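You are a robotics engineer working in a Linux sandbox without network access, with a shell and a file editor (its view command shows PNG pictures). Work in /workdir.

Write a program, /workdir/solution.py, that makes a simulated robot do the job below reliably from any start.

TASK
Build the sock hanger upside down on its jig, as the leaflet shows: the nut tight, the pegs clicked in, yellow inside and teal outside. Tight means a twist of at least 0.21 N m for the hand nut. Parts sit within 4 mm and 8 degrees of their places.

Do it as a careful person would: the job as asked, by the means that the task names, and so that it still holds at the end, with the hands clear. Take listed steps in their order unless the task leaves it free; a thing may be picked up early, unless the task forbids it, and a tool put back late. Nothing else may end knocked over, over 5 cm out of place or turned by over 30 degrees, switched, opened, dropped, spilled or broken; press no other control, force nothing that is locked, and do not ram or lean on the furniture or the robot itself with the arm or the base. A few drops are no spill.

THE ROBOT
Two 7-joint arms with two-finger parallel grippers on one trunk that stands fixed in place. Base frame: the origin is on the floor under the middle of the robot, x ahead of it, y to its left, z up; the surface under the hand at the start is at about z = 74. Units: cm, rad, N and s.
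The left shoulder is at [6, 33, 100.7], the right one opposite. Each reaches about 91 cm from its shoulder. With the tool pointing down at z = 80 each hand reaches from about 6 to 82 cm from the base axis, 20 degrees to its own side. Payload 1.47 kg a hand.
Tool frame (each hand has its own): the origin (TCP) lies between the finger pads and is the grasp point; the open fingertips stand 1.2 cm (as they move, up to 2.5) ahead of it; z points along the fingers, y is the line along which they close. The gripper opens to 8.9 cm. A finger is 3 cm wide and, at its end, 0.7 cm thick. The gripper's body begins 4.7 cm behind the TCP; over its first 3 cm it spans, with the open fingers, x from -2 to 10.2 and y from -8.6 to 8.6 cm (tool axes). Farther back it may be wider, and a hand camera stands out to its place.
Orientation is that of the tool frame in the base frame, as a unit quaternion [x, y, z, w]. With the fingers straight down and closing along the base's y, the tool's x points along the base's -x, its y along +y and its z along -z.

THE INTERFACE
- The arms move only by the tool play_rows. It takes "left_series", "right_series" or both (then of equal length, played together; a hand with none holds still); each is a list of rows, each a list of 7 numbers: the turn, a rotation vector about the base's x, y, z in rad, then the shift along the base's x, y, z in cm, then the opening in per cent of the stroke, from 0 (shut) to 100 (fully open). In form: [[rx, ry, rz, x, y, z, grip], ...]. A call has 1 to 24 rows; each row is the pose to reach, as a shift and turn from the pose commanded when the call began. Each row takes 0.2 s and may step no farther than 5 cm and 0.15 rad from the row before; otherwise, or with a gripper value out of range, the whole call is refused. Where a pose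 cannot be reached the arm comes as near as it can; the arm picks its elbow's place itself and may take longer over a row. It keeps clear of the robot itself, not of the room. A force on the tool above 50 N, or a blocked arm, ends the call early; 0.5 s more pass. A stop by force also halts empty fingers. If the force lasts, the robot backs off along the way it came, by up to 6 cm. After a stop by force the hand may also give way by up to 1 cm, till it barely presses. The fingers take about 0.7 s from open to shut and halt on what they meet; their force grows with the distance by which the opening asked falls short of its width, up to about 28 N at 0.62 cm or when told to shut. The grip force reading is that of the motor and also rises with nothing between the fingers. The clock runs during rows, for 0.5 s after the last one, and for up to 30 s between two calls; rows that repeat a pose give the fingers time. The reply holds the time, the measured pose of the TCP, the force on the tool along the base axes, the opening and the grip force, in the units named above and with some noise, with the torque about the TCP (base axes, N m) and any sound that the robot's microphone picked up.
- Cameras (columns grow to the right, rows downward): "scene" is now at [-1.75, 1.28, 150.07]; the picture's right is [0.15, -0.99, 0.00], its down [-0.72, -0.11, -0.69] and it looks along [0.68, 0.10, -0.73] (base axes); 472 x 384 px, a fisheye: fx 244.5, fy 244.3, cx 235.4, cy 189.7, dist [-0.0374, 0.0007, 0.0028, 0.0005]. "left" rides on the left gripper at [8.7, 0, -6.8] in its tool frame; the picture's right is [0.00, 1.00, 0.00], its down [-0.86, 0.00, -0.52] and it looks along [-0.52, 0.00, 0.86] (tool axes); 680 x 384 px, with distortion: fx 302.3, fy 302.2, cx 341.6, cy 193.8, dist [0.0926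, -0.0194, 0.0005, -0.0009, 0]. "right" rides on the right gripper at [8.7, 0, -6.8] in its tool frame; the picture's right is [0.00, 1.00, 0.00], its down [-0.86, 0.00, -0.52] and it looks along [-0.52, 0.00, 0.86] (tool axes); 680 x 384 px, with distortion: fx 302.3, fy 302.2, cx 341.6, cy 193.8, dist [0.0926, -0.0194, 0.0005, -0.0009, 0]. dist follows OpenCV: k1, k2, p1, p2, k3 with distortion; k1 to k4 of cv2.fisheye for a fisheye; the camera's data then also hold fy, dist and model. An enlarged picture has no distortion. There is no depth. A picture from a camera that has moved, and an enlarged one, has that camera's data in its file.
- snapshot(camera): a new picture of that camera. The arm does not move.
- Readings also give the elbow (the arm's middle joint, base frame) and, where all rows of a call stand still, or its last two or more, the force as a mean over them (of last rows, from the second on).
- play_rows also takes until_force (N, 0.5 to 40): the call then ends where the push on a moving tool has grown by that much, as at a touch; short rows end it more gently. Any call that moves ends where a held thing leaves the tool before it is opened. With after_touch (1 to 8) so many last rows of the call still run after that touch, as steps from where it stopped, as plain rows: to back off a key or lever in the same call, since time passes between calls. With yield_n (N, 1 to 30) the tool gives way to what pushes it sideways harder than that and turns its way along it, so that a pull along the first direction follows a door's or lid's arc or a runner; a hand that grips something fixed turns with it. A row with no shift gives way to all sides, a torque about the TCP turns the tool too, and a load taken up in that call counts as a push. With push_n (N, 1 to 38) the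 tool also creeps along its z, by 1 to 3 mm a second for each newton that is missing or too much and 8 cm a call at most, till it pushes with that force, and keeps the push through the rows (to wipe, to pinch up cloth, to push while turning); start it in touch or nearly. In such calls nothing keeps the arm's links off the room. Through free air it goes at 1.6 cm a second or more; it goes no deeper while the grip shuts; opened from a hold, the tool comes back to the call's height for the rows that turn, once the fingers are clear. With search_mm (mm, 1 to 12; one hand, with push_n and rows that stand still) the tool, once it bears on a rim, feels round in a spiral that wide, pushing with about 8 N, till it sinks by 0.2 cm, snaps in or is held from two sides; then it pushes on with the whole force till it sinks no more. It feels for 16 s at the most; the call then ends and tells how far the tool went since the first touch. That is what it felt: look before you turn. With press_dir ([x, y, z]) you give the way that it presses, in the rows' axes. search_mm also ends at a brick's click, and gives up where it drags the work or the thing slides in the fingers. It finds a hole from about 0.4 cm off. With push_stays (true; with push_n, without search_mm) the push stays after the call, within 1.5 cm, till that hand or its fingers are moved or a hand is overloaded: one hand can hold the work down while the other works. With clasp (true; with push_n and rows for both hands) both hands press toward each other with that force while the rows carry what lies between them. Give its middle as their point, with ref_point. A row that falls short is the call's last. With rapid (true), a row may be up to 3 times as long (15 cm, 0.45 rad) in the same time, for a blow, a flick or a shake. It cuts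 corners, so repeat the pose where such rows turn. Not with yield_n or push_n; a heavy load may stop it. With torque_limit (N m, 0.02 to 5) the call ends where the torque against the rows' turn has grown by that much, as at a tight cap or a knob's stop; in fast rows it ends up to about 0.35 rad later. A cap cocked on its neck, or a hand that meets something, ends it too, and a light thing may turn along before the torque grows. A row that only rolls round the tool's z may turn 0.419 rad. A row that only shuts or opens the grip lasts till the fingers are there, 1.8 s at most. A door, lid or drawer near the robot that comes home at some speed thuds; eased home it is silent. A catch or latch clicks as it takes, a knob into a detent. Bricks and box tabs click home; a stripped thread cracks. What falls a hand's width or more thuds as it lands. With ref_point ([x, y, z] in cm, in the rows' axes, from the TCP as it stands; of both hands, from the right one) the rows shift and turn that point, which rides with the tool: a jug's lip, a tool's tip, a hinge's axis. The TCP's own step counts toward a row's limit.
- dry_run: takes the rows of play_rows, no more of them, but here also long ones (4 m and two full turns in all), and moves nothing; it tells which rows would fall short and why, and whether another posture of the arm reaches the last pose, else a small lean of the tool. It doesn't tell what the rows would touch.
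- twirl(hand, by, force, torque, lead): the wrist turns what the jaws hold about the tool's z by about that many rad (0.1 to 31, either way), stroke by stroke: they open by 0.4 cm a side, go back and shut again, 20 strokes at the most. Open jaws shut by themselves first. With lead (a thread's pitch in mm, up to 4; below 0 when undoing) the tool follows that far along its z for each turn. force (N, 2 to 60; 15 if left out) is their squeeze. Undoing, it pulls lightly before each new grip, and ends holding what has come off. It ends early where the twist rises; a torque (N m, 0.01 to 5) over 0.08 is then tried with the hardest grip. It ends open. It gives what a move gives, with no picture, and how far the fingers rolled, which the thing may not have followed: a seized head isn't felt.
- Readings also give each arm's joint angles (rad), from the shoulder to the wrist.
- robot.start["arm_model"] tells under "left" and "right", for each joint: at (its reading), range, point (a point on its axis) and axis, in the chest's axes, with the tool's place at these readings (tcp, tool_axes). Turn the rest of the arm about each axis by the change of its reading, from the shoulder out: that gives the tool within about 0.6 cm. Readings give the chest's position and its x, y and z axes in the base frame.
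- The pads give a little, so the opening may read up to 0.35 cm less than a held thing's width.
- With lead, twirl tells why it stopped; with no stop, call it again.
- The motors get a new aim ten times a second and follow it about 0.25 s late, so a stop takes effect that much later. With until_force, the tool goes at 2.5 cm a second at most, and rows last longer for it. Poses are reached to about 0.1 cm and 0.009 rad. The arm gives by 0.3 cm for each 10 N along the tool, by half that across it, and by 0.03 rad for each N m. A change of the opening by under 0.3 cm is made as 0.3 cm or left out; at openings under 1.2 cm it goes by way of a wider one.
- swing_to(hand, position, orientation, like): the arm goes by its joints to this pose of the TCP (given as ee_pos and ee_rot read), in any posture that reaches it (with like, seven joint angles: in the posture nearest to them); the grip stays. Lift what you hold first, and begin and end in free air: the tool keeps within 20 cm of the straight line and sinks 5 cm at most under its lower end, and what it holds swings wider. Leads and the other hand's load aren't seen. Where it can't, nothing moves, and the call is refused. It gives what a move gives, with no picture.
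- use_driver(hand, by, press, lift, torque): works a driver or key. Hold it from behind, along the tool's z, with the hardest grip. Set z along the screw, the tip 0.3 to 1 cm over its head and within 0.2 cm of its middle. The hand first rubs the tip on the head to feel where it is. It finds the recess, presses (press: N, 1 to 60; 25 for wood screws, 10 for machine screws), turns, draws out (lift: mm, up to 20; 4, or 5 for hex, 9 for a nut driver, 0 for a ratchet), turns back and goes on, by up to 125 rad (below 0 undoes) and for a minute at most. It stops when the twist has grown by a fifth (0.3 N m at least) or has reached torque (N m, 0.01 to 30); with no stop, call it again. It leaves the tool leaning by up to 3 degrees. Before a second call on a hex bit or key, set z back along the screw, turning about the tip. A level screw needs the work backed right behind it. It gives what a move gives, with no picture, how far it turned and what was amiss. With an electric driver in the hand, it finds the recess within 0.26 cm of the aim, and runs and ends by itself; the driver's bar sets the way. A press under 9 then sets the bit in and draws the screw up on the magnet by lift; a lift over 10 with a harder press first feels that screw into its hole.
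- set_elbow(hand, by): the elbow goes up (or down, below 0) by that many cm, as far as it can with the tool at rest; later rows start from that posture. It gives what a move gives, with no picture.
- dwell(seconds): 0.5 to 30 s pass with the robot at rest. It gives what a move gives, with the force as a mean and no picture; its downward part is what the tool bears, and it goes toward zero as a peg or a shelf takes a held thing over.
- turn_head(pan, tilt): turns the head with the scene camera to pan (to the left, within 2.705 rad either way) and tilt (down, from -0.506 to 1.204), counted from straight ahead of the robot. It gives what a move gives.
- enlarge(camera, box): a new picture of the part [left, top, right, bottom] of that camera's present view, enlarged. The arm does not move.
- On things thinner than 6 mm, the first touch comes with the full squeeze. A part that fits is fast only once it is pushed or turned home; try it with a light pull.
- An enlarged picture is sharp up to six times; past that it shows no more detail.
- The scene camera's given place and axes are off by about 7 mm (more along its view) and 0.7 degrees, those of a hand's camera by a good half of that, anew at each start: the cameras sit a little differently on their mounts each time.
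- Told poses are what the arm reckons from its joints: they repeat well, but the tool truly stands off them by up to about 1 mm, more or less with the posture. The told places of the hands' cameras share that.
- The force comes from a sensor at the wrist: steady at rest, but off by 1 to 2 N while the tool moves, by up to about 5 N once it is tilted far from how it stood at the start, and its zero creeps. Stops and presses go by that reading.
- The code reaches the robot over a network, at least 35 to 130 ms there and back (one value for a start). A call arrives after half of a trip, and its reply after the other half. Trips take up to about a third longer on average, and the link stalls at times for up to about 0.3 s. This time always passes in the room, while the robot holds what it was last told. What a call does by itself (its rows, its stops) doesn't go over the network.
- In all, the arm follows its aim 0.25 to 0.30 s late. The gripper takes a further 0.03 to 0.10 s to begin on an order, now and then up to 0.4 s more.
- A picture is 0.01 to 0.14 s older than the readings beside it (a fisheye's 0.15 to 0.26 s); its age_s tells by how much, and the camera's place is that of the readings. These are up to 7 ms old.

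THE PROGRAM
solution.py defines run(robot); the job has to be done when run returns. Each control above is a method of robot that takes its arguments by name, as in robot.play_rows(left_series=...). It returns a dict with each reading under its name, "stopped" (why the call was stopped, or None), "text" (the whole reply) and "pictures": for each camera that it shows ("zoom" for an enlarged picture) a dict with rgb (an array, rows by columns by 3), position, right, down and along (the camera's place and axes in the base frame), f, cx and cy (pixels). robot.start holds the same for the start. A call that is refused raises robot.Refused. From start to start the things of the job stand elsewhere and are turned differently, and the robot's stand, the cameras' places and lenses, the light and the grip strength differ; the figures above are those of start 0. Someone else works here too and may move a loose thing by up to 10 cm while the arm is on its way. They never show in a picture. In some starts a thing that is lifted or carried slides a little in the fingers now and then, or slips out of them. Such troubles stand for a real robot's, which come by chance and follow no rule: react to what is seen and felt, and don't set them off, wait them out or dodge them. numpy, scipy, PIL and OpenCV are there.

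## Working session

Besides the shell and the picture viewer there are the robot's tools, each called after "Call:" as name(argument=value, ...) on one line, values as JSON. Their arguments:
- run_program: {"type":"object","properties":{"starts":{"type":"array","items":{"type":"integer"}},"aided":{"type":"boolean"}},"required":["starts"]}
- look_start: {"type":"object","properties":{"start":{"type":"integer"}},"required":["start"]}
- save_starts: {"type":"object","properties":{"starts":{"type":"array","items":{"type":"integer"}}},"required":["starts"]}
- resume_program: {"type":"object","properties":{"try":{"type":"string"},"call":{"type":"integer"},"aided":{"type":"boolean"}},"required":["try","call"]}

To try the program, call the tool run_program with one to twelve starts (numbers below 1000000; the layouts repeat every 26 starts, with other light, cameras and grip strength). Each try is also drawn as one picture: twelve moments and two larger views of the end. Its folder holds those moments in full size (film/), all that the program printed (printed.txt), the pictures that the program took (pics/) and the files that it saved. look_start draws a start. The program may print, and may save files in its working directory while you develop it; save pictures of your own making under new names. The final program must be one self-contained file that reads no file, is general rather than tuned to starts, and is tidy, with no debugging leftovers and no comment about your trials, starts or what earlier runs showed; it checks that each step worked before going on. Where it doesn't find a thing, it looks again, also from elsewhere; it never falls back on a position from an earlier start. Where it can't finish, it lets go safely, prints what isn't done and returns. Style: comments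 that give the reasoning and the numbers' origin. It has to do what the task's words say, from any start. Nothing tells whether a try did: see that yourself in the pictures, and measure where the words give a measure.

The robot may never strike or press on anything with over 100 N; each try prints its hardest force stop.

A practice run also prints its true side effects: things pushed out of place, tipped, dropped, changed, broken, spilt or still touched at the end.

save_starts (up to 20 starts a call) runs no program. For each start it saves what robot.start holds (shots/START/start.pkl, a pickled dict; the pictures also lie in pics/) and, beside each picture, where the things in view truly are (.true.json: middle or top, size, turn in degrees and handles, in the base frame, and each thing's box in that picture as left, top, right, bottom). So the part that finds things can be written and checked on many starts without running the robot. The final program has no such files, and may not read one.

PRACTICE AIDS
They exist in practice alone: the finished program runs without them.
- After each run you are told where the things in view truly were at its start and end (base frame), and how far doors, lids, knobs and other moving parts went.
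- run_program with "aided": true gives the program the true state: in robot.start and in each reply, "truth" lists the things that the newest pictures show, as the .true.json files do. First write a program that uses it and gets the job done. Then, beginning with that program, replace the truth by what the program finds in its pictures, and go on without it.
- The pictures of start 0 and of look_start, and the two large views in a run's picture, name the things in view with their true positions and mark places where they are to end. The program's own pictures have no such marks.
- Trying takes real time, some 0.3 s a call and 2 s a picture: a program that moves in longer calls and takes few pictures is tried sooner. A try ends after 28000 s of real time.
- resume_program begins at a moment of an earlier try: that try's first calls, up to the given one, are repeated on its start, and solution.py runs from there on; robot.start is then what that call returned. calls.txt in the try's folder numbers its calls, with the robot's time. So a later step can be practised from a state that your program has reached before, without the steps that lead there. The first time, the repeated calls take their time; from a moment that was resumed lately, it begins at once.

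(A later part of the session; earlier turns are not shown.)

```bash
cd /workdir && cat runs/041_start212/dbg.txt | sed -n 60,140p | cut -c1-200; cat my/g218.py; cat my/st.py; cat my/v1.py
```

```text
 twist 0.01 -0.01 5.079 None
 twist 0.02 -0.01 5.001 None
 twist 0.01 -0.01 4.915 None
 stroke 5.9 z 88.58 [0.1 1.1 0.4] [0.21, 0.0, -0.02] 3.2 0.95 ): the torque grew by the amount asked; th
 twist 0.01 -0.01 5.318 None
 twist 0.03 -0.01 5.235 None
 twist 0.01 -0.01 5.159 None
 twist 0.02 -0.01 5.078 None
 twist 0.01 -0.01 4.999 None
 twist 0.0 -0.01 4.918 None
 stroke 7.6 z 88.56 [0.4 1.1 1.1] [0.06, 0.08, -0.03] 3.24 -0.55 ): the torque grew by the amount asked; th
 twist 0.04 -0.01 5.322 None
 twist 0.04 -0.01 5.235 None
 twist 0.04 -0.01 5.162 None
 twist 0.04 -0.01 5.078 None
 twist 0.05 -0.01 4.995 None
 twist 0.02 -0.01 4.918 None
 stroke 8.4 z 88.55 [0.1 1.3 0.7] [0.05, 0.04, -0.04] 3.24 -1.38 ): the torque grew by the amount asked; th
 twist 0.03 -0.01 5.322 None
 twist 0.05 -0.01 5.241 None
 twist 0.04 -0.01 5.155 None
 twist 0.060000000000000005 -0.01 5.08 None
 twist 0.06999999999999999 -0.01 5.006 None
 twist 0.060000000000000005 -0.01 4.939 None
 twist 0.06999999999999999 -0.01 4.878 None
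 twist 0.060000000000000005 -0.01 4.806 None
 twist 0.08 -0.01 4.746 None
 twist 0.060000000000000005 -0.01 4.679 None
 twist 0.04 -0.01 4.618 None
 twist 0.08 -0.01 4.559 None
 twist 0.08 -0.01 4.503 None
 twist 0.06999999999999999 -0.01 4.441 None
 twist 0.05 -0.01 4.381 None
 twist 0.060000000000000005 -0.01 4.316 None
 twist 0.08 -0.01 4.259 None
 twist 0.06999999999999999 -0.01 4.201 None
 twist 0.06999999999999999 -0.01 4.142 None
 twist 0.06999999999999999 -0.01 4.079 None
 twist 0.06999999999999999 -0.01 4.019 None
 twist 0.08 -0.01 3.965 None
 twist 0.08 -0.01 3.899 None
 twist 0.08 -0.01 3.84 None
 twist 0.08 -0.01 3.783 None
 twist 0.09 -0.01 3.721 None
 twist 0.08 -0.01 3.669 None
 twist 0.08 -0.01 3.617 None
 twist 0.08 -0.01 3.563 None
 twist 0.09 -0.01 3.504 None
 twist 0.08 -0.01 3.454 None
 twist 0.08 -0.01 3.401 None
 twist 0.08 -0.01 3.346 None
 twist 0.09 -0.01 3.292 None
 twist 0.09999999999999999 -0.01 3.239 None
 twist 0.11 -0.01 3.193 None
 twist 0.08 -0.01 3.156 None
 twist 0.09999999999999999 -0.01 3.112 None
 twist 0.09 -0.01 3.073 None
 twist 0.09999999999999999 -0.01 3.03 None
 stroke 8.4 z 88.53 [0.4 1.5 0.7] [0.0, 0.11, -0.07] 3.16 -2.09 ): the torque grew by the amount asked; th
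 twist 0.060000000000000005 -0.01 5.324 None
 twist 0.06999999999999999 -0.01 5.253 None
 twist 0.09 -0.01 5.184 None
 twist 0.08 -0.01 5.135 None
 twist 0.09 -0.01 5.08 None
 twist 0.09 -0.01 5.021 None
 twist 0.06999999999999999 -0.01 4.967 None
 twist 0.08 -0.01 4.916 None
 twist 0.11 -0.01 4.86 None
 twist 0.09 -0.01 4.824 None
 twist 0.09 -0.01 4.784 None
 twist 0.09999999999999999 -0.01 4.742 None
 twist 0.09 -0.01 4.704 None
 twist 0.09999999999999999 -0.01 4.666 None
 twist 0.11 -0.01 4.623 None
 twist 0.11 -0.01 4.587 None
 twist 0.09999999999999999 -0.01 4.549 None
 twist 0.12 -0.01 4.506 None
 twist 0.13 -0.01 4.47 None
 twist 0.09999999999999999 -0.01 4.435 None
 twist 0.12 -0.01 4.399 None
 twist 0.14 -0.01 4.364 None
import sys,time; sys.path.insert(0,'/workdir/my')
from st import *
S=pickle.load(open('runs/041_start218/states.pkl','rb')); c=sorted(S)[-1]
L,hands,b=state('041_start218',c); p=b.loose[0]
print(c,p.middle,p.pose[:3,2].round(2),'rack',b.rack[:2,3],np.degrees(heading(b.rack)),len(b.slots),carry(b.rack,BOARD.corners)[::2,:2].round(1).tolist(),b.jig[:3,3])
def draw(b,extra=()):
    im=np.full((700,700,3),255,np.uint8); f=lambda P:np.int32([350,350]+14*(np.asarray(P)[:,1::-1]-b.jig[1::-1,3])*-1)
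    cv2.polylines(im,[f(carry(b.jig,JIG_RADIUS*spokes(60)))],True,(0,120,200))
    for leg in b.legs(): cv2.polylines(im,[cv2.convexHull(f(carry(leg.pose,grid(*zip(-leg.half,leg.half)))))],True,(0,60,120))
    cv2.polylines(im,[cv2.convexHull(f(carry(b.rack,BOARD.corners)))],True,(0,120,0))
    for q in b.loose+b.racked()+b.fitted():
        for pc in q.pieces(): cv2.polylines(im,[cv2.convexHull(f(pc))],True,(200,0,0) if q in b.loose else (150,150,150))
    for P in extra:
        for u in f(P): cv2.circle(im,tuple(map(int,u)),1,(0,0,255))
    cv2.imwrite('my/a.png',im)
draw(b)
t=time.time(); print(plan_drag(b,hands,p,[]),time.time()-t)
import sys,os; sys.path.insert(0,"/workdir"); os.chdir("/workdir")
from dev import *
import types
KINDS={k.name:k for k in NEEDED}
def state(run,call):
    L=pickle.load(open(f'runs/{run}/log.pkl','rb')); S=pickle.load(open(f'runs/{run}/states.pkl','rb')); st=pickle.loads(S[call])
    r=[x[2] for x in L[:call+1] if 'left_ee_pos' in x[2]][-1]
    rb=types.SimpleNamespace(start=dict(L[0][2],**{k:v for k,v in r.items() if k!='pictures'}))
    hands=[Hand(rb,'right'),Hand(rb,'left')]
    for h,(h.mount,h.sag,h.parked,h.opening) in zip(hands,st['hands']): h.note(h.reply)
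    b=Bench(np.zeros(3),np.eye(4)); b.__dict__.update(st['bench'])
    b.loose=[Part(KINDS[n],p,r) for n,p,r in st['loose']]; b.filled={KINDS[n]:v for n,v in st['filled'].items()}
    b.rack_lost=st['bench'].get('rack_lost',False)
    return L,hands,b
import sys; sys.path.insert(0,'/workdir'); sys.path.insert(0,'/workdir/my')
from col import *
sel=list(map(int,sys.argv[2:]))
V={i:v for i,s,v,T in each_view(sys.argv[1],set(sel) or None)}
if not sel: print(sorted(V)); sys.exit()
ims=[cv2.putText(bgr(V[k]),str(k),(5,20),0,0.7,(0,0,255),2) for k in sel]
cv2.imwrite('my/a.png',vcat([hcat(ims[i:i+2]) for i in range(0,len(ims),2)]))
```

```bash
cd /workdir && sed -n 1,30p src/f_spot.py; grep -n "^@\|Trouble\|inspect\|after\|Not fin" runs/041_start212/dbg.txt | cut -c1-180 | tail -40; python3 my/v1.py runs/041_start212; cat my/col.py | head -40; cat src/b_view.py | sed -n 1,200p
```

```text
# ---------------------------------------------------------------- finding the loose parts in a picture
def ground(view, level, cell):
    """Points on a level, as far as the picture is sharp enough there."""
    height = view.eye[2] - level
    ahead = view.pose[:3, 2] * height / max(-view.pose[2, 2], 0.7)
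    return sheet([*(view.eye + ahead)[:2], level], min(1.5 * height, 42), cell)


def peaks(score, least, apart):
    """The places of a score's highest values, at least so many cells apart."""
    found = []
    tops = np.argwhere((score >= least) & (score == cv2.dilate(score, np.ones((5, 5)))))
    for cell in sorted(map(tuple, tops), key=lambda cell: -score[cell]):
        if all(np.hypot(cell[0] - other[0], cell[1] - other[1]) > apart for other in found):
            found.append(cell)
    return found


def likeness(view, kind, pose):
    """About 1 if the picture has the part's colour, or a bar's ends, rings and hole, where this pose puts them; -1 if it has not."""
    if kind is BAR:
        return bar_score(view, pose[None])[0] - 0.35
    points = carry(pose, kind.face)
    shown = view.shows(points)
    return 2 * view.read(view.tint(kind.tint), points[shown]).mean() - 1 if shown.mean() > 0.25 else 0.0


def looks_like(view, kind, pose):
    return likeness(view, kind, pose) > 0.2

6:@ 18 bar cpu 4
11: after True [46.   -1.11] 29.9 sag -0.01 swing [0. 0. 0. 0. 0. 0.]
12:@ 32 bar cpu 5
17: after True [45.9  -1.12] 29.5 sag 0.04 swing [-0.1  0.1  0.   0.   0.   0. ]
18:@ 46 bar cpu 6
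23: after True [46.01 -1.13] 29.9 sag 0.03 swing [-0.1  0.1  0.   0.   0.   0. ]
24:@ 60 bar cpu 6
29: after True [45.98 -1.15] 29.7 sag 0.01 swing [-0.1  0.1 -0.   0.   0.   0. ]
30:@ 74 bar cpu 7
35: after True [45.9  -1.21] 29.6 sag -0.04 swing [-0.1  0.1  0.   0.1 -0.1  0. ]
36:@ 91 bar cpu 9
41: after True [45.99 -1.09] 29.7 sag 0.01 swing [-0.1  0.   0.2 -0.  -0.8  0. ]
42: inspect True [] 29.8 [-0.3  0.2  0.   0.1 -0.9 -0. ]
43:@ 109 disc cpu 11
49: after True [45.92 -1.12] 29.9 sag 0.05 swing [-0.3  0.   0.1  0.2 -0.6 -0. ]
50:@ 126 nut cpu 12
146:Trouble: the nut did not run down the thread
151: inspect True [] 12.4 [-0.2  0.2  0.3  0.2 -0.2 -0.4]
152:@ 310 nut cpu 15
158:@ 325 nut cpu 15
164:Trouble: the hanger could not be held
165: inspect True [] 12.5 [-0.1  0.1  0.4  0.1 -0.5 -0.5]
166:Trouble: the hanger could not be held
167: inspect True [] 12.5 [-0.   0.2  0.2  0.  -0.2 -0.4]
168:Trouble: the hanger could not be held
169: inspect True [] 12.5 [-0.   0.2  0.4  0.  -0.5 -0.5]
184:Not finished: the hanger cannot be held, so the nut is not tight. Still to be fitted: 6 x yellow peg, 6 x teal peg
[8, 10, 14, 16, 18, 20, 27, 32, 34, 41, 46, 48, 55, 60, 62, 69, 74, 76, 78, 86, 91, 93, 95, 102, 107, 109, 114, 121, 126, 128, 136, 141, 303, 308, 310, 312, 320, 325, 327, 334, 339, 347, 356, 365]
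import sys,glob; sys.path.insert(0,'/workdir')
from dev import *
def parts_of(T):
    P=[]
    for t in T:
        p=shift(*t['centre'])@turn(z=np.radians(t['yaw']))
        if t.get('tilt',0)>3: continue
        if 'arm' in t['name']: P.append(Part(BAR,p@shift(-6.2,0,.7)))
        elif 'disc' in t['name']: P.append(Part(DISC,p@shift(z=.8)))
        elif 'nut' in t['name']: P.append(Part(NUT,p@shift(z=.7)))
        elif 'swivel' in t['name']: P.append(Part(PEGS[t['name'].split()[0]],p@shift(z=-3.6)))
    return P
def mounts_of(L):
    """by the calibration pictures in the log"""
    m={}; last=L[0][2]
    for n,k,r in L:
        if 'left_ee_pos' in r: last=r
        if n=='snapshot' and k['camera']!='scene' and k['camera'] not in m and last[k['camera']+'_grip_width']>8.7:
            class R:
                start=dict(L[0][2],**{x:y for x,y in last.items() if x!='pictures'})
                def snapshot(s,camera): return r
            h=Hand(R(),k['camera'])
            if h.calibrate(): m[k['camera']]=h.mount
    return m
def each_view(run,only=None):
    L=pickle.load(open(run+'/log.pkl','rb')); m=mounts_of(L); last=L[0][2]
    for i,(n,k,r) in enumerate(L):
        if 'left_ee_pos' in r: last=r
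        if n=='snapshot' and k['camera'] in m and (only is None or i in only):
            s=k['camera']; yield i,s,View(r['pictures'][s],pose_of(last,s),m[s],last[s+'_grip_width']),r.get('truth',[])
if __name__=='__main__':
    D={}
    for run in sorted(glob.glob('runs/023*'))+['runs/019_start1','runs/019_start3']:
        S=pickle.load(open(run+'/states.pkl','rb')); jig=pickle.loads(list(S.values())[0])['bench']['jig'] if S else None
        for i,s,v,T in each_view(run):
            P=parts_of(T)
            def put(name,pts,vv):
                ok=vv.shows(pts)
                if ok.sum()>=4: D.setdefault(name,[]).append((run[5:],i,np.array([v.read(c,pts[ok]) for c in v.logs]).T))
            for p in P:
# ---------------------------------------------------------------- pictures
class View:
    """A picture and the camera that took it; a hand's picture also keeps the tool's pose."""

    def __init__(self, picture, tool=None, mount=None, opening=STROKE):
        self.rgb = np.asarray(picture['rgb'], np.float32)
        self.logs = np.moveaxis(np.log(self.rgb + 10), -1, 0).copy()
        self.channels = {}
        self.focal = np.array([picture['f'], picture.get('fy', picture['f'])], float)
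        self.centre = np.array([picture['cx'], picture['cy']], float)
        self.fisheye = picture.get('model') == 'fisheye'
        self.dist = np.array(picture.get('dist', np.zeros(5)), float)
        self.pose = np.eye(4)
        self.pose[:3, :3] = Rotation.from_matrix(np.column_stack([picture[k] for k in ('right', 'down', 'along')])).as_matrix()
        self.pose[:3, 3] = picture['position']
        self.tool, self.hidden = None, np.zeros(self.rgb.shape[:2], np.float32)
        if tool is not None:
            # The camera's axes are told to more digits than the tool's, and they ride with it.
            self.tool = self.pose @ inverse(CAMERA_MOUNT)
            self.tool[:3, 3] = tool[:3, 3]
            self.pose = self.tool @ mount
            self.hidden = self.cover([carry(self.tool, piece) for piece in finger_pieces(opening)])

    @property
    def eye(self):
        return self.pose[:3, 3]

    def project(self, points, camera=None):
        """Pixels of points; far outside the picture for what lies behind or beside the lens."""
        camera = self.pose if camera is None else camera
        local = (np.asarray(points, float) - camera[:3, 3]) @ camera[:3, :3]
        flat = local[..., :2] / np.maximum(local[..., 2:], 1e-3)
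        square = np.maximum((flat ** 2).sum(-1, keepdims=True), 1e-12)
        if self.fisheye:
            angle = np.arctan(np.sqrt(square))
            bent = flat * angle * np.polyval([*self.dist[::-1], 1.0], angle ** 2) / np.sqrt(square)
        else:
            k1, k2, p1, p2, k3 = self.dist
            square = np.minimum(square, 3.0)         # the lens polynomial folds back beyond the picture's corners
            x, y = flat[..., :1], flat[..., 1:]
            bent = flat * (1 + k1 * square + k2 * square ** 2 + k3 * square ** 3) + np.concatenate(
                [2 * p1 * x * y + p2 * (square + 2 * x * x), p1 * (square + 2 * y * y) + 2 * p2 * x * y], -1)
        return np.where(local[..., 2:] > 0.1, bent * self.focal + self.centre, -1e4)

    def inside(self, pixels, border=1.0):
        height, width = self.rgb.shape[:2]
        return ((pixels >= border) & (pixels <= [width - 1 - border, height - 1 - border])).all(-1)

    def shows(self, points):
        """Which points are in the picture and not hidden."""
        pixels = self.project(points)
        return self.inside(pixels, 2) & (self.sample(self.hidden, pixels) == 0)

    def cover(self, pieces):
        """A mask of the picture: 1 where these convex pieces lie, each given by its corners."""
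        mask = np.zeros(self.rgb.shape[:2], np.float32)
        for piece in pieces:
            # Lines between all corners are drawn in short steps, since the lens bends them and some pass behind it.
            pairs = piece[np.array(list(itertools.combinations(range(len(piece)), 2)))] if len(piece) <= 8 else piece[:, None]
            points = np.linspace(pairs[:, 0], pairs[:, -1], 25 if len(piece) <= 8 else 1).reshape(-1, 3)
            pixels = self.project(points[(points - self.eye) @ self.pose[:3, 2] > 1.0])
            if len(pixels) > 2:
                cv2.fillConvexPoly(mask, cv2.convexHull(np.clip(pixels, -2e4, 2e4).round().astype(np.int32)), 1.0)
        return mask

    def behind(self, pieces, border=2):
        """The same picture, with what lies behind these pieces counted as hidden, as what is behind the fingers is."""
        view = copy.copy(self)
        view.hidden = np.maximum(self.hidden, cv2.dilate(self.cover(pieces), np.ones((2 * border + 1,) * 2)))
        return view

    def tint(self, name):
        """From 0 to 1, how much each pixel has this colour; by ratios to green, which shade leaves alone.

        Glare draws every colour toward grey, so the borders lie close to those of the wood and the table.
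        """
        red, green, blue = self.logs
        warm, cool = red - green, blue - green
        margins = {'blue': lambda: np.minimum(cool - 0.2, cool - warm - 0.45) / 0.15,
                   'red': lambda: (warm + 0.75 * cool - 0.3) / 0.2,
                   'yellow': lambda: (-cool - 1.3 * abs(warm - 0.05) - 0.6) / 0.2,
                   'teal': lambda: np.minimum(-warm - 0.42, 0.18 - cool) / 0.2,
                   'wood': lambda: np.minimum(np.minimum(warm - 0.04, 0.7 - warm) / 0.06, np.minimum(-cool - 0.2, cool + 1.1) / 0.1),
                   'table': lambda: np.minimum(np.minimum(-warm - 0.04, warm + 0.5) / 0.08, (0.15 - cool) / 0.1)}
        if name not in self.channels:
            self.channels[name] = np.clip(0.5 + margins[name](), 0, 1)
        return self.channels[name]

    def mixed(self, mix):
        if mix not in self.channels:
            self.channels[mix] = self.rgb @ np.float32(mix)
        return self.channels[mix]

    @staticmethod
    def sample(channel, pixels):
        return map_coordinates(channel, [pixels[..., 1], pixels[..., 0]], order=1, mode='constant')

    def read(self, channel, points):
        return self.sample(channel, self.project(points))

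    def plan(self, channel, points):
        """A channel laid out on a level grid of points, and where the picture shows them."""
        pixels = self.project(points).astype(np.float32)
        shown = self.inside(pixels) & (cv2.remap(self.hidden, pixels, None, cv2.INTER_LINEAR) == 0)
        return cv2.remap(channel, pixels, None, cv2.INTER_LINEAR), shown


class Edge:
    """Sample points on an edge of a part; going outward over it, the given mix of red, green and blue rises."""

    def __init__(self, points, along, outward, mix):
        self.points = np.asarray(points, float)
        self.along = np.broadcast_to(along, self.points.shape)
        self.outward = np.broadcast_to(outward, self.points.shape)
        self.mix = tuple(mix)

    @classmethod
    def circle(cls, centre, radius, mix, count=48):
        rays = spokes(count)
        return cls(np.asarray(centre) + radius * rays, np.cross(UP, rays), rays, mix)

    @classmethod
    def straight(cls, start, end, outward, mix, spacing=0.2):
        return cls(line(start, end, spacing), unit(np.subtract(end, start, dtype=float)), outward, mix)

    def only(self, keep):
        return Edge(self.points[keep], self.along[keep], self.outward[keep], self.mix)

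    def moved(self, pose):
        return Edge(carry(pose, self.points), self.along @ pose[:3, :3].T, self.outward @ pose[:3, :3].T, self.mix)

    def find(self, view, pose, span, least=12.0):
        """Searches across the edge, span cm either way, for a step of at least so many grey levels.

        Gives the model points that have one, the pixels where it is, the normals there, and cm per pixel.
        """
        points = carry(pose, self.points)
        pixels = view.project(points)
        along = unit(view.project(carry(pose, self.points + 0.02 * self.along)) - pixels)
        normals = along[:, ::-1] * [1, -1]
        outward = view.project(carry(pose, self.points + 0.02 * self.outward)) - pixels
        normals = normals * np.sign((outward * normals).sum(1))[:, None]
        scale = np.linalg.norm(points - view.eye, axis=1) / view.focal[0]
        reach = max(3.0, span / np.median(scale)) if len(scale) else 3.0
        steps = np.arange(-reach - 2, reach + 2.01, 0.5)
        track = pixels[:, None] + normals[:, None] * steps[:, None]
        profile = view.sample(view.mixed(self.mix), np.clip(track, 0, np.array(view.rgb.shape[1::-1]) - 1))
        slope = 8 * gaussian_filter1d(profile, 2.0, axis=1, order=1)          # about the height of a sharp step
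        best = slope.argmax(1)
        rows, peak = np.arange(len(best)), np.clip(best, 1, len(steps) - 2)
        before, top, after = slope[rows, peak - 1], slope[rows, peak], slope[rows, peak + 1]
        offset = steps[peak] + 0.25 * (before - after) / np.minimum(before - 2 * top + after, -1e-6)
        found = pixels + normals * offset[:, None]
        good = view.shows(points) & view.inside(found, 2) & (top > least) & (abs(offset) < reach + 1)
        return self.points[good], found[good], normals[good], scale[good]


def solve(misses, values, spread, noise):
    """Robust Gauss-Newton. spread is each unknown's prior about zero; misses much larger than noise count for little."""
    values, count = np.array(values, float), len(spread)
    for _ in range(6):
        miss = misses(values)
        slopes = np.column_stack([(misses(values + 1e-4 * np.eye(count)[k]) - miss) / 1e-4 for k in range(count)])
        weights = 1 / (noise ** 2 + miss ** 2) / 6    # neighbouring samples share their errors, so six count as one
        prior = np.diag(1 / np.square(spread))
        values -= np.linalg.solve(slopes.T @ (slopes * weights[:, None]) + prior, slopes.T @ (weights * miss) + prior @ values)
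    return values


def fit(views, edges, pose, spread, spans, frame=None):
    """Moves a thing's pose till its edges lie on those in the pictures; edges(view, pose) lists what a view can show.

    spread is the shift and turn to be expected in the given frame, by default along the base's axes at the pose.
    Gives the pose, and for each kind of edge that is in view the share of its samples that lie on a step.
    """
    frame = shift(*pose[:3, 3]) if frame is None else frame
    local, six = inverse(frame) @ pose, np.zeros(6)
    for span in spans:
        seen, place = [], frame @ nudge(six) @ local
        for view in views:
            for index, edge in enumerate(edges(view, place)):
                seen.append((view, index, view.shows(carry(place, edge.points)).sum(), *edge.find(view, place, span)))
        if sum(len(item[3]) for item in seen) < 10:
            return pose, np.zeros(1)

        def misses(values):
            moved = frame @ nudge(values) @ local
            return [((view.project(carry(moved, points)) - found) * normals).sum(1) * scale
                    for view, _, _, points, found, normals, scale in seen]

        six = solve(lambda values: np.concatenate(misses(values)), six, np.maximum(spread, 1e-5), span / 4)
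    kinds = [item[1] for item in seen]
    wanted = np.bincount(kinds, [item[2] for item in seen])
    met = np.bincount(kinds, [(abs(miss) < max(span, 0.12)).sum() for miss in misses(six)])
    return frame @ nudge(six) @ local, (met / np.maximum(wanted, 1))[wanted >= min(8, wanted.max())]
```

```bash
cd /workdir && grep -n "def bar_score" -B3 -A32 src/f_spot.py; python3 my/v1.py runs/041_start212 136 141 303 308 339 347
```

```text
136-    return np.nansum(np.clip((face - least) / 0.04 - 2, -2, 1), -1) / len(spine)
137-
138-
139:def bar_score(view, poses):
140-    """For each pose, how plainly a bar is there: by its marks, or, as one that has rolled may show none, by its shape."""
141-    return end_score(view, poses) + (mark_score if poses[0, 2, 2] > 0.7 else strip_score)(view, poses)
142-
143-
144-def bar_lies(centre):
145-    """For a frame in a bar's middle with x along it, its poses on each of its sides and either way round; upright ones first."""
146-    return np.array([centre @ turn(z=end) @ lie @ shift(*-BAR.middle) for lie in BAR.lies for end in (0, np.pi)])
147-
148-
149-def slide_bar(view, poses, least):
150-    """Tries a bar at these poses slid along by up to 7 cm, and a little across and askew; gives it, or None.
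151-
152-    The marks then tell which side of a rolled bar is up; where they do not, it stays as it was thought to be.
153-    """
154-    trials = grid(np.arange(-7, 7.1, 0.2), [-0.5, -0.25, 0, 0.25, 0.5], [-0.05, 0, 0.05])
155-    frame = shift(*Part(BAR, poses[0]).middle) @ turn(z=heading(poses[0]))
156-    poses = np.vstack([frame @ shifts(trials * [1, 1, 0]) @ turns(trials[:, 2:] * UP) @ inverse(frame) @ pose for pose in poses])
157-    score = bar_score(view, poses)
158-    part = settle(view, BAR, poses[score.argmax()], 0.45) if score.max() > least else None
159-    if part and not part.upright:
160-        lies = np.array([part.pose, *bar_lies(part.pose @ shift(*BAR.middle))])
161-        part.pose = lies[(mark_score(view, lies) + 0.3 * (np.arange(len(lies)) == 0)).argmax()]
162-    return part
163-
164-
165-def stands_out(view, part):
166-    """Any pale strip might pass for a rolled bar: it has to be near, with table or wood beside it and not on it."""
167-    ground, spine = np.maximum(view.tint('table'), view.tint('wood')), carry(part.pose, BAR.spine)
168-    spine = spine[view.shows(spine)] + BAR_WIDTH / 2 * UP
169-    tints = np.array([view.read(ground, spine + aside * np.cross(UP, part.pose[:3, 0])) for aside in (0, -1.7, -3.5, 1.7, 3.5)])
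170-    return part.range < 45 and len(spine) > 0 and (tints[0] > 0.9).mean() < 0.25 and tints[1:].mean(1).reshape(2, 2).max(1).min() > 0.35
171-
```

View /workdir/my/a.png

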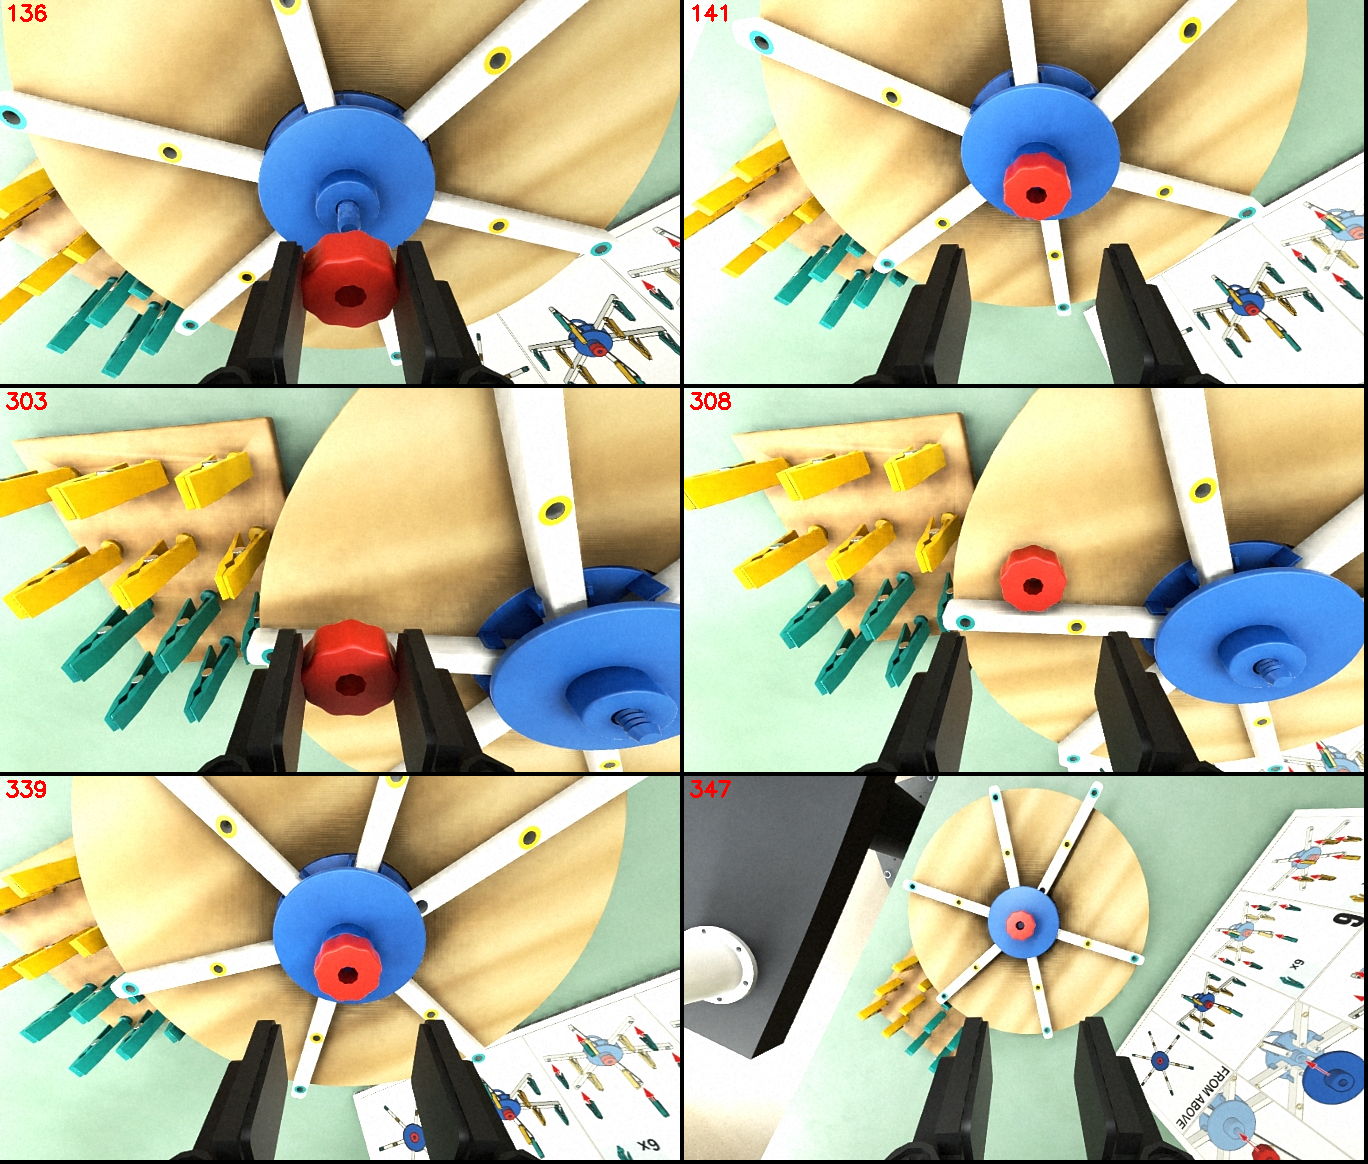

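```bash
cd /workdir && sed -n 88,137p src/f_spot.py; sed -n 171,234p src/f_spot.py; cat my/nd.py; cat my/cl.py
```

```text
        known = np.isfinite(ridge)
        share = cv2.blur(known.astype(np.float32), (1, length))
        score = cv2.erode(np.where(known, ridge, 9).astype(np.float32), np.ones((length, 1))) * share * (share > 0.55)
        score = cv2.warpAffine(score, spin, size, flags=cv2.INTER_NEAREST | cv2.WARP_INVERSE_MAP)
        headings[score > best] = angle
        best = np.maximum(best, score)
    red, _, blue = view.logs
    neutral = abs(cv2.medianBlur(view.plan(red - blue, points)[0], 3)) < 0.4
    return [(points[cell], headings[cell]) for cell in peaks(best * cv2.dilate(neutral.astype(np.float32), np.ones((3, 3))), 0.1, 6)]


def readings(view, channel, poses, points, rise=0.0):
    """A channel at the points of each pose, raised by so much; not a number where the picture does not show them."""
    points = carry(poses, points) + rise * UP
    return np.where(view.shows(points), view.read(channel, points), np.nan)


def end_score(view, poses):
    """For each pose of a bar, up to 0.25 for each end with something darker beyond it; what is hidden does not count."""
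    white, half = whiteness(view), BAR_HEIGHT / 2
    face = np.fmax.reduce(readings(view, white, poses, grid([1.5, 3, 4.5, 7.5, 9, 10.5], [0], [-half]), half), -1)
    # Seen aslant, the bar's own end hides one of the two places beyond it, so the darker one counts.
    beyond = np.minimum(*[readings(view, white, poses, grid([BAR_FROM - 0.7, BAR_TO + 0.7], [0], [-half]), rise) for rise in (half, -half)])
    return np.nansum(np.tanh((face[:, None] - beyond) / 0.25) - 0.5, -1) / 2


def mark_score(view, poses):
    """For each pose of a bar, up to 0.5 for each ring and the hole that it turns to the camera, and -1 for one that is missing."""
    red, green, blue = view.logs

    def mark(channel, x, radius, z=0.0):
        beside = np.array([x - 1.1, x - 0.9] if x else [0.9, 1.1])[:, None] * X + z * UP
        ring, plain = (readings(view, channel, poses, points).mean(-1) for points in (radius * spokes(8) + [x, 0, z], beside))
        return np.tanh((ring - plain) / 0.25)

    hole = mark(-green, 0, 0.2) - 1.5 * np.maximum(mark(green - red, 0, 0.4) - 0.3, 0)        # dark, and without the teal ring
    marks = np.array([mark(red - blue, SOCKET['yellow'], 0.4), mark(green - red, SOCKET['teal'], 0.4), hole, mark(-green, 0, 0.2, -BAR_HEIGHT)])
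    facing = (unit(view.eye - poses[:, :3, 3]) * poses[:, :3, 2]).sum(-1)
    shown = [(facing > 0.35) | (poses[:, 2, 2] > 0.7)] * 3 + [facing < -0.35]
    return np.nansum(np.where(shown, np.minimum(marks - 0.5, 2 * marks - 1), 0), 0)


def strip_score(view, poses):
    """For each pose of a bar, 1 if its whole upper side is evenly white, more than what lies beside it, and -2 if none is."""
    white, spine = whiteness(view), line((BAR_FROM + 0.3, 0, -BAR_HEIGHT / 2), (BAR_TO - 0.3, 0, -BAR_HEIGHT / 2), 0.5)
    face, aside = readings(view, white, poses, spine, BAR_WIDTH / 2), np.cross(UP, poses[:, :3, 0])
    sides = [np.fmin(*[readings(view, white, shifts(side * far * aside) @ poses, spine) for far in (1.3, 2.4)]) for side in (-1, 1)]
    least = np.fmax(np.fmax(*sides), np.fmax.reduce(face, -1, keepdims=True) - 0.4)
    return np.nansum(np.clip((face - least) / 0.04 - 2, -2, 1), -1) / len(spine)



def spot_bars(view, level, rolled):
    """The bars that lie upright, and if asked for those that have rolled."""
    parts = []
    for point, angle in ridges(view, level)[:16]:
        if clearance(point[None], [solid for part in parts for solid in part.solids()])[0] > 0.5:
            lies = bar_lies(shift(*point) @ turn(z=angle))
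            part = slide_bar(view, lies[:2], 0.85)
            if part is None and rolled:
                part = slide_bar(view, lies[2:3], 0.5)
                part = part and slide_bar(view, [part.pose], 0.8)        # a half hidden strip's middle may be far off
                part = part if part and stands_out(view, part) else None
            parts += [part] if part else []
    return parts


def rack_slots():
    """Each hole of the rack in its frame, with the colour of its peg."""
    return [(shift(i * RACK_PITCH[0], j * RACK_PITCH[1]), 'yellow' if j < 0 else 'teal') for j in (-1.5, -0.5, 0.5, 1.5) for i in (-1, 0, 1)]


def spot_rack(view, slots):
    """The likeliest pose of the rack, from those pegs that are still in it and from its board, and the share of them seen there."""
    cell = 0.3
    points = ground(view, PEG_IN_RACK, cell)
    stands = {}
    for name in PEGS:
        tint = view.tint(name)
        layers = [view.plan(tint, points + z * UP) for z in (2.0, 3.2, 4.4, 5.6, 6.8)]
        stands[name] = cv2.blur(np.mean([layer * shown for layer, shown in layers], 0) ** 2, (3, 3))
    table, shown = view.plan(view.tint('table'), points + (TABLE + RACK_SIZE[2] - PEG_IN_RACK) * UP)
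    table = cv2.blur(np.where(shown, table, 0.5).astype(np.float32), (3, 3))
    board = grid([-1, -0.5, 0, 0.5, 1], [-1, 1], [0]), grid([-1, 1], [-0.6, 0, 0.6], [0])
    terms = [(stands[name], slot[:3, 3], 1.0) for slot, name in slots]
    terms += [(table, point * (np.array(RACK_SIZE) / 2 + offset), 0.1 * np.sign(offset)) for point in np.vstack(board) for offset in (-0.7, 1.5)]
    reach = round(13 / cell)
    likely = sum(stands.values()) > 0.4
    if not likely.any():
        return None, 0.0
    low, high = np.maximum(np.argwhere(likely).min(0) - reach, 0), np.argwhere(likely).max(0) + reach
    high = np.minimum(high, len(points))
    padded = {id(image): np.pad(image, reach) for image, _, _ in terms}
    best = (-np.inf, None)
    for angle in np.arange(120) * np.pi / 60:
        score = 0
        for image, point, weight in terms:
            row, column = np.round(carry(turn(z=angle), [point])[0, :2] / cell).astype(int) + reach
            score = score + weight * padded[id(image)][low[0] + row:high[0] + row, low[1] + column:high[1] + column]
        if score.max() > best[0]:
            best = score.max(), shift(*points[tuple(low + np.unravel_index(score.argmax(), score.shape))]) @ turn(z=angle)
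    return best[1], np.mean([looks_like(view, PEGS[name], best[1] @ slot) for slot, name in slots])


def spot_again(view, part):
    """A known part as this picture shows it, or None."""
    return slide_bar(view, [part.pose], 0.55) if part.kind is BAR and not part.upright else settle(view, part.kind, part.pose, 0.7)


def spot(view, kind, level, upset):
    """The parts of a kind that lie on a level; upset tells whether one may have been dropped or knocked over."""
    return spot_bars(view, level, upset) if kind is BAR else spot_round(view, kind, level)


import sys,pickle,glob,re,numpy as np
from scipy.spatial.transform import Rotation as R
for run in sorted(sum((glob.glob('runs/'+p+'*') for p in sys.argv[1:]),[])):
    try: L=pickle.load(open(run+'/log.pkl','rb'))
    except Exception: continue
    def truth(i,step,key):
        while 0<=i<len(L):
            T=[t for t in L[i][2].get('truth',[]) if key in t['name']]
            if T and L[i][0]=='snapshot': return T[0]
            i+=step
    for i,(n,k,r) in enumerate(L):
        if n!='play_rows' or k.get('until_force')!=3: continue
        s='left' if 'left_series' in k else 'right'
        if not 3.0<r[s+'_grip_width']<3.6 or not 87.5<r[s+'_ee_pos'][2]<90: continue
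        p=L[i-1][2]
        n0,n1,d0,d1=truth(i,-1,'nut'),truth(i,1,'nut'),truth(i,-1,'disc'),truth(i,1,'disc')
        f=lambda t:(t['centre'],t['yaw'],t['tilt']) if t else None
        print(run[5:],i,len(k[s+'_series']),'z %.2f'%r[s+'_ee_pos'][2],'w',p[s+'_grip_width'],r[s+'_grip_width'],'F',r[s+'_contact_force'],'nut',f(n0),f(n1),'disc',d0 and d0['yaw'],f(d1),(r['stopped'] or '')[11:17])
    del L
import sys,pickle,numpy as np
L=pickle.load(open(f'runs/{sys.argv[1]}/log.pkl','rb'))
from scipy.spatial.transform import Rotation as R
for i in range(int(sys.argv[2]),min(len(L),int(sys.argv[3])+1)):
    n,k,r=L[i]
    side='left' if 'left_series' in k or k.get('hand')=='left' or k.get('camera')=='left' else 'right'
    rows=k.get(side+'_series')
    opt={a:b for a,b in k.items() if not a.endswith('series') and a not in('like','position','orientation')}
    if side+'_ee_pos' in r:
        z=R.from_quat(r[side+'_ee_rot']).as_matrix()[:,2]
        print(i,n[:5],side[0],len(rows) if rows else '',np.round(rows[-1][3:6],1) if rows else '',opt or '','->',np.round(r[side+'_ee_pos'],1),'z',z.round(2),'w',r[side+'_grip_width'],'q',np.round(r[side+'_joint angles'],1).tolist() if 'q' in sys.argv else '',(r.get('stopped') or '')[:90],r.get('heard') or '')
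    else: print(i,n,opt)
```

```bash
cd /workdir && sed -n 95,323p src/c_hand.py
```

```text
    def __init__(self, robot, side):
        self.robot, self.side = robot, side
        self.sign = 1 if side == 'left' else -1
        self.shoulder = np.add(robot.start['chest position'], robot.start['arm_model'][side]['point'][1])
        self.mount, self.parked, self.sag = CAMERA_MOUNT, False, 0.0
        self.clicked = False
        self.take_up(None)
        self.note(robot.start)
        self.opening = self.width                    # as asked for; width is as read

    def call(self, control, **arguments):
        try:
            return self.note(getattr(self.robot, control)(**arguments))
        except self.robot.Refused as refusal:
            raise Trouble(f'the robot refused a move: {refusal}') from refusal

    def note(self, reply):
        self.reply = reply
        self.pose = shift(*reply[self.side + '_ee_pos']) @ shift(z=-self.sag)
        self.pose[:3, :3] = Rotation.from_quat(reply[self.side + '_ee_rot']).as_matrix()
        self.width = reply[self.side + '_grip_width']
        self.joints = np.array(reply[self.side + '_joint angles'])
        self.force = np.array(reply.get(self.side + '_mean force', reply[self.side + '_contact_force']), float)
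        self.twist = reply[self.side + '_ft_torque'][2]
        self.clicked |= 'snap' in str(reply.get('heard'))
        return reply

    def take_up(self, kind, held=None, span=0.0):
        """Notes what the fingers hold: its kind, its pose in the tool frame and its width between them."""
        self.kind, self.held, self.span = kind, held, span

    def correct_height(self, view, sag):
        """The tool truly stands a millimetre or two off its told height; this takes in what a picture shows of that."""
        self.sag += sag
        for pose in (self.pose, view.pose, view.tool):
            pose[2, 3] -= sag

    # ---- reach
    def posture(self, poses):
        """For each tool pose, the span from the shoulder to the wrist, and the spin from where the last joint ends.

        That joint cannot turn the camera past the forearm; an elbow that leans moves that place by up to 0.4 rad.
        """
        axis = poses[..., :3, 2]
        back = self.shoulder - (poses[..., :3, 3] - WRIST_TO_TCP * axis)
        along = (back * axis).sum(-1)
        across = back - along[..., None] * axis
        spin = np.arctan2((np.cross(poses[..., :3, 0], unit(across)) * axis).sum(-1), (poses[..., :3, 0] * unit(across)).sum(-1))
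        return np.hypot(np.linalg.norm(across, axis=-1) - WRIST_OFFSET, along), spin % (2 * np.pi)

    def bend(self, poses):
        """For each tool pose, how far the wrist bends down from the forearm's axis, with the elbow up.

        Near zero the fifth joint whirls round, and the wrist may come out of it flipped, with little reach left.
        """
        axis = poses[..., :3, 2]
        wrist = poses[..., :3, 3] - WRIST_TO_TCP * axis - self.shoulder
        normal = unit(np.cross(UP, wrist))
        wrist = wrist + WRIST_OFFSET * np.cross(normal, axis)
        span = np.linalg.norm(wrist, axis=-1)
        sag = np.arccos(np.clip((FOREARM ** 2 + span ** 2 - UPPER_ARM ** 2) / (2 * FOREARM * span), -1, 1)) + FOREARM_SKEW
        return np.arctan2((np.cross(unit(wrist), axis) * normal).sum(-1), (unit(wrist) * axis).sum(-1)) - sag

    def stretch(self, poses):
        """For each tool pose, the cm by which the arm could still stretch or fold, or its wrist straighten; a rad counts 30 cm.

        The robot keeps the wrist about 25 cm off the other shoulder.
        """
        span = self.posture(poses)[0]
        apart = np.linalg.norm(poses[..., :3, 3] - WRIST_TO_TCP * poses[..., :3, 2] - self.shoulder * [1, -1, 1], axis=-1)
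        return np.min([UPPER_ARM + FOREARM - span, span - 15.0, 30 * (self.bend(poses) - 0.05), apart - 25.0], 0)

    def slack(self, poses):
        """For each tool pose, the cm that the arm has to spare with its elbow up; below zero it is out of reach."""
        return np.minimum(self.stretch(poses), 30 * (np.pi - 0.5 - abs(self.posture(poses)[1] - np.pi)))

    def room(self, poses, opening, solids):
        """For each tool pose, by how much the hand keeps more than its gaps, and the forearm 1 cm.

        The forearm is about 10 cm thick and, with the elbow up, stays above the line from the wrist to the shoulder.
        """
        points, gaps = hand_points(round(opening, 1))
        wrists = poses[:, :3, 3] - WRIST_TO_TCP * poses[:, :3, 2]
        forearm = wrists[:, None] + unit(self.shoulder - wrists)[:, None] * np.arange(4, 36, 2)[:, None]
        underside = (forearm[:, :, None] + np.vstack([-5 * UP, 4 * spokes(6) - 3 * UP])).reshape(len(poses), -1, 3)
        return np.minimum((clearance(carry(poses, points), solids) - gaps).min(-1), clearance(underside, solids).min(-1) - 1.0)

    def effort(self, start, end):
        """A cost for the time that it takes from poses to poses."""
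        return 0.01 * np.linalg.norm(end[..., :3, 3] - start[..., :3, 3], axis=-1) + 0.12 * abs(self.posture(end)[1] - self.posture(start)[1])

    def coordinates(self, pose):
        """Range, bearing and height from the shoulder, the tool's lean, and its spin from the last joint's end."""
        x, y = pose[:2, 3] - self.shoulder[:2]
        bearing = np.arctan2(y, x)
        normal = np.cross(-UP, pose[:3, 2])
        lean = unit(normal) * np.arccos(np.clip(-pose[2, 2], -1, 1))
        spin = heading(turn(*-lean) @ pose @ FINGERS_DOWN) - bearing
        return np.array([np.hypot(x, y), bearing, pose[2, 3], *lean[:2], nearest_turn(spin, self.posture(pose)[1])])

    def standing(self):
        """The coordinates as the tool stands; near the last joint's end only its reading tells on which side the spin is."""
        coordinates = self.coordinates(self.pose)
        return np.r_[coordinates[:5], nearest_turn(coordinates[5], np.pi + self.sign * self.joints[6])]

    def pose_at(self, coordinates):
        reach, bearing, z, lean_x, lean_y, spin = coordinates
        place = shift(*(self.shoulder[:2] + reach * np.array([np.cos(bearing), np.sin(bearing)])), z)
        return place @ turn(lean_x, lean_y) @ turn(z=spin + bearing) @ FINGERS_DOWN

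    # ---- moves
    def rows(self, poses):
        return [[*map(float, turn_between(self.pose, pose)), *map(float, pose[:3, 3] - self.pose[:3, 3]),
                 float(np.clip(100 * self.opening / STROKE, 0, 100))] for pose in poses]

    def play(self, poses, **options):
        """Plays poses as rows, twenty to a call so that no call turns by half a turn; ends at the first stop."""
        for first in range(0, len(poses), 20):
            if first and not near(self.pose, poses[first - 1], 0.9, 0.1):
                raise Trouble('a pose is out of reach')
            if self.call('play_rows', **{self.side + '_series': self.rows(poses[first:first + 20])}, **options)['stopped']:
                break
        return self.reply['stopped']

    def move(self, goal, step=2.0, rest=0, **options):
        """Goes in a straight line, step cm to a row."""
        twist, way = turn_between(self.pose, goal), goal[:3, 3] - self.pose[:3, 3]
        count = int(max(1, np.ceil(np.linalg.norm(way) / step), np.ceil(np.linalg.norm(twist) / 0.12)))
        poses = []
        for part in np.arange(1, count + 1) / count:
            poses.append(turn(*twist * part) @ self.pose)
            poses[-1][:3, 3] = self.pose[:3, 3] + way * part
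        return self.play(poses + [goal] * rest, **options)

    def feel(self, goal, force, step=0.5):
        """Goes slowly, and stops where it meets something."""
        return self.move(goal, step, until_force=force)

    def grip(self, opening):
        self.opening = opening
        return self.play([self.pose] * 2)

    def above(self, pose):
        return self.pose[2, 3] - pose[2, 3]

    def holds(self, width):
        """The pads give, so the opening may read 0.35 cm under a held thing's width."""
        return self.opening == 0 and width - 0.45 < self.width < width + 0.35

    def route(self, goal, solids):
        """The lowest way to a pose that the arm reaches and that keeps 1.5 cm more than the hand's gaps, else the best."""
        start, end = self.standing(), self.coordinates(goal)
        best = (-np.inf, None)
        for rise, draw in sorted(grid([0, 3, 6, 10, 14, 19, 25], [0, 3, 7, 12, 18]).tolist(), key=sum):
            corners = [start, start.copy(), end.copy(), end]
            for corner in corners[1:3]:
                corner[0] = min(corner[0], max(start[0], end[0], 55.0) - draw)
                corner[2] = max(corner[2], min(start[2], end[2]) + rise)
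            poses = []
            for a, b in zip(corners, corners[1:]):
                length = np.hypot(np.hypot(b[0] - a[0], max(a[0], b[0]) * (b[1] - a[1])), b[2] - a[2])
                lean = max(np.hypot(*a[3:5]), np.hypot(*b[3:5]))                  # lean and spin add up more, the more it leans
                angle = np.linalg.norm([b[3] - a[3], b[4] - a[4], b[5] - a[5] + b[1] - a[1]]) * max(1, 0.85 + 0.3 * lean)
                count = int(np.ceil(max(length / 4.0, angle / 0.125) - 0.01))
                poses += [self.pose_at(a + (b - a) * k / (2 * count)) for k in range(1, 2 * count + 1)]
            poses = np.array([self.pose] + poses)
            room, slack = self.room(poses, max(self.opening, self.width), solids), self.stretch(poses)
            if self.kind:
                room = np.minimum(room, clearance(carry(poses @ self.held, self.kind.skin), solids).min(1) - 0.2)
            # Near its two ends the way need only be as free as those are.
            ends = [np.linalg.norm(poses[:, :3, 3] - poses[k, :3, 3], axis=1) for k in (0, -1)]
            need = np.minimum(1.5, np.minimum(room[0] + 0.1 * ends[0], room[-1] + 0.1 * ends[1]) - 0.05)
            merit = min((room - need).min(), slack.min() - min(0.5, slack[0], slack[-1]) + 0.1)
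            if merit >= 0:
                return list(poses[2::2])
            if (room >= np.minimum(need, 0)).all() and merit > best[0]:
                best = merit, list(poses[2::2])
        if best[0] < -1.5:
            raise Trouble('no free way')
        return best[1]

    def travel(self, goal, solids):
        """The repeated last row lets the arm come to rest before a picture is taken."""
        stopped = self.play(self.route(goal, solids) + [goal])
        if not stopped:
            self.raise_elbow()
        if not stopped and not near(self.pose, goal, 0.3, 0.03):
            stopped = self.move(goal, rest=1)
        if stopped or distance(self.pose, goal) > 0.6:
            raise Trouble(stopped or 'a pose is out of reach')

    def raise_elbow(self):
        """The arm lets its elbow drift to the side, which costs reach and shifts the last joint's end."""
        wrist = self.pose[:3, 3] - WRIST_TO_TCP * self.pose[:3, 2]
        if abs((self.reply[self.side + '_elbow'] - self.shoulder) @ unit(np.cross(UP, wrist - self.shoulder))) > 9:
            self.call('set_elbow', hand=self.side, by=20)

    @property
    def flipped(self):
        return self.joints[5] < -0.3 or abs(self.joints[4]) > 2.2

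    @property
    def wound_up(self):
        """Whether the shoulder's first and third joints have turned against each other, toward their ends."""
        return abs(self.joints[2]) > 1.5

    def unwind(self, pose):
        """Only at the parking place, since the tool may swing 20 cm wide; the angles are those of a flat posture there."""
        like = [-1.0, -0.5, 0.0, 2.27, 0.0, 1.4, float(self.sign * (self.posture(pose)[1] - np.pi))]
        with contextlib.suppress(Trouble):
            self.call('swing_to', hand=self.side, position=pose[:3, 3].tolist(),
                      orientation=Rotation.from_matrix(pose[:3, :3]).as_quat().tolist(), like=like)

    # ---- pictures
    def look(self):
        return View(self.robot.snapshot(camera=self.side)['pictures'][self.side], self.pose, self.mount, self.width)

    def calibrate(self):
        """Finds how the camera truly sits on the hand, by the dark outline of the wide open fingers; gives the view, or None."""
        picture = self.robot.snapshot(camera=self.side)['pictures'][self.side]
        view = View(picture)
        view.pose = CAMERA_MOUNT
        # The mounts are said to be off by about 0.4 cm, more along the view, and 0.4 degrees.
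        seen, shares = fit([view], lambda view, pose: FINGER_EDGES, np.eye(4), [0.25, 0.25, 0.45, 0.005, 0.005, 0.005],
                           (1.0, 0.4, 0.15, 0.08), CAMERA_MOUNT)
        if shares.mean() < 0.7:
            return None
        self.mount = inverse(seen) @ CAMERA_MOUNT
        return View(picture, self.pose, self.mount, self.width)
```

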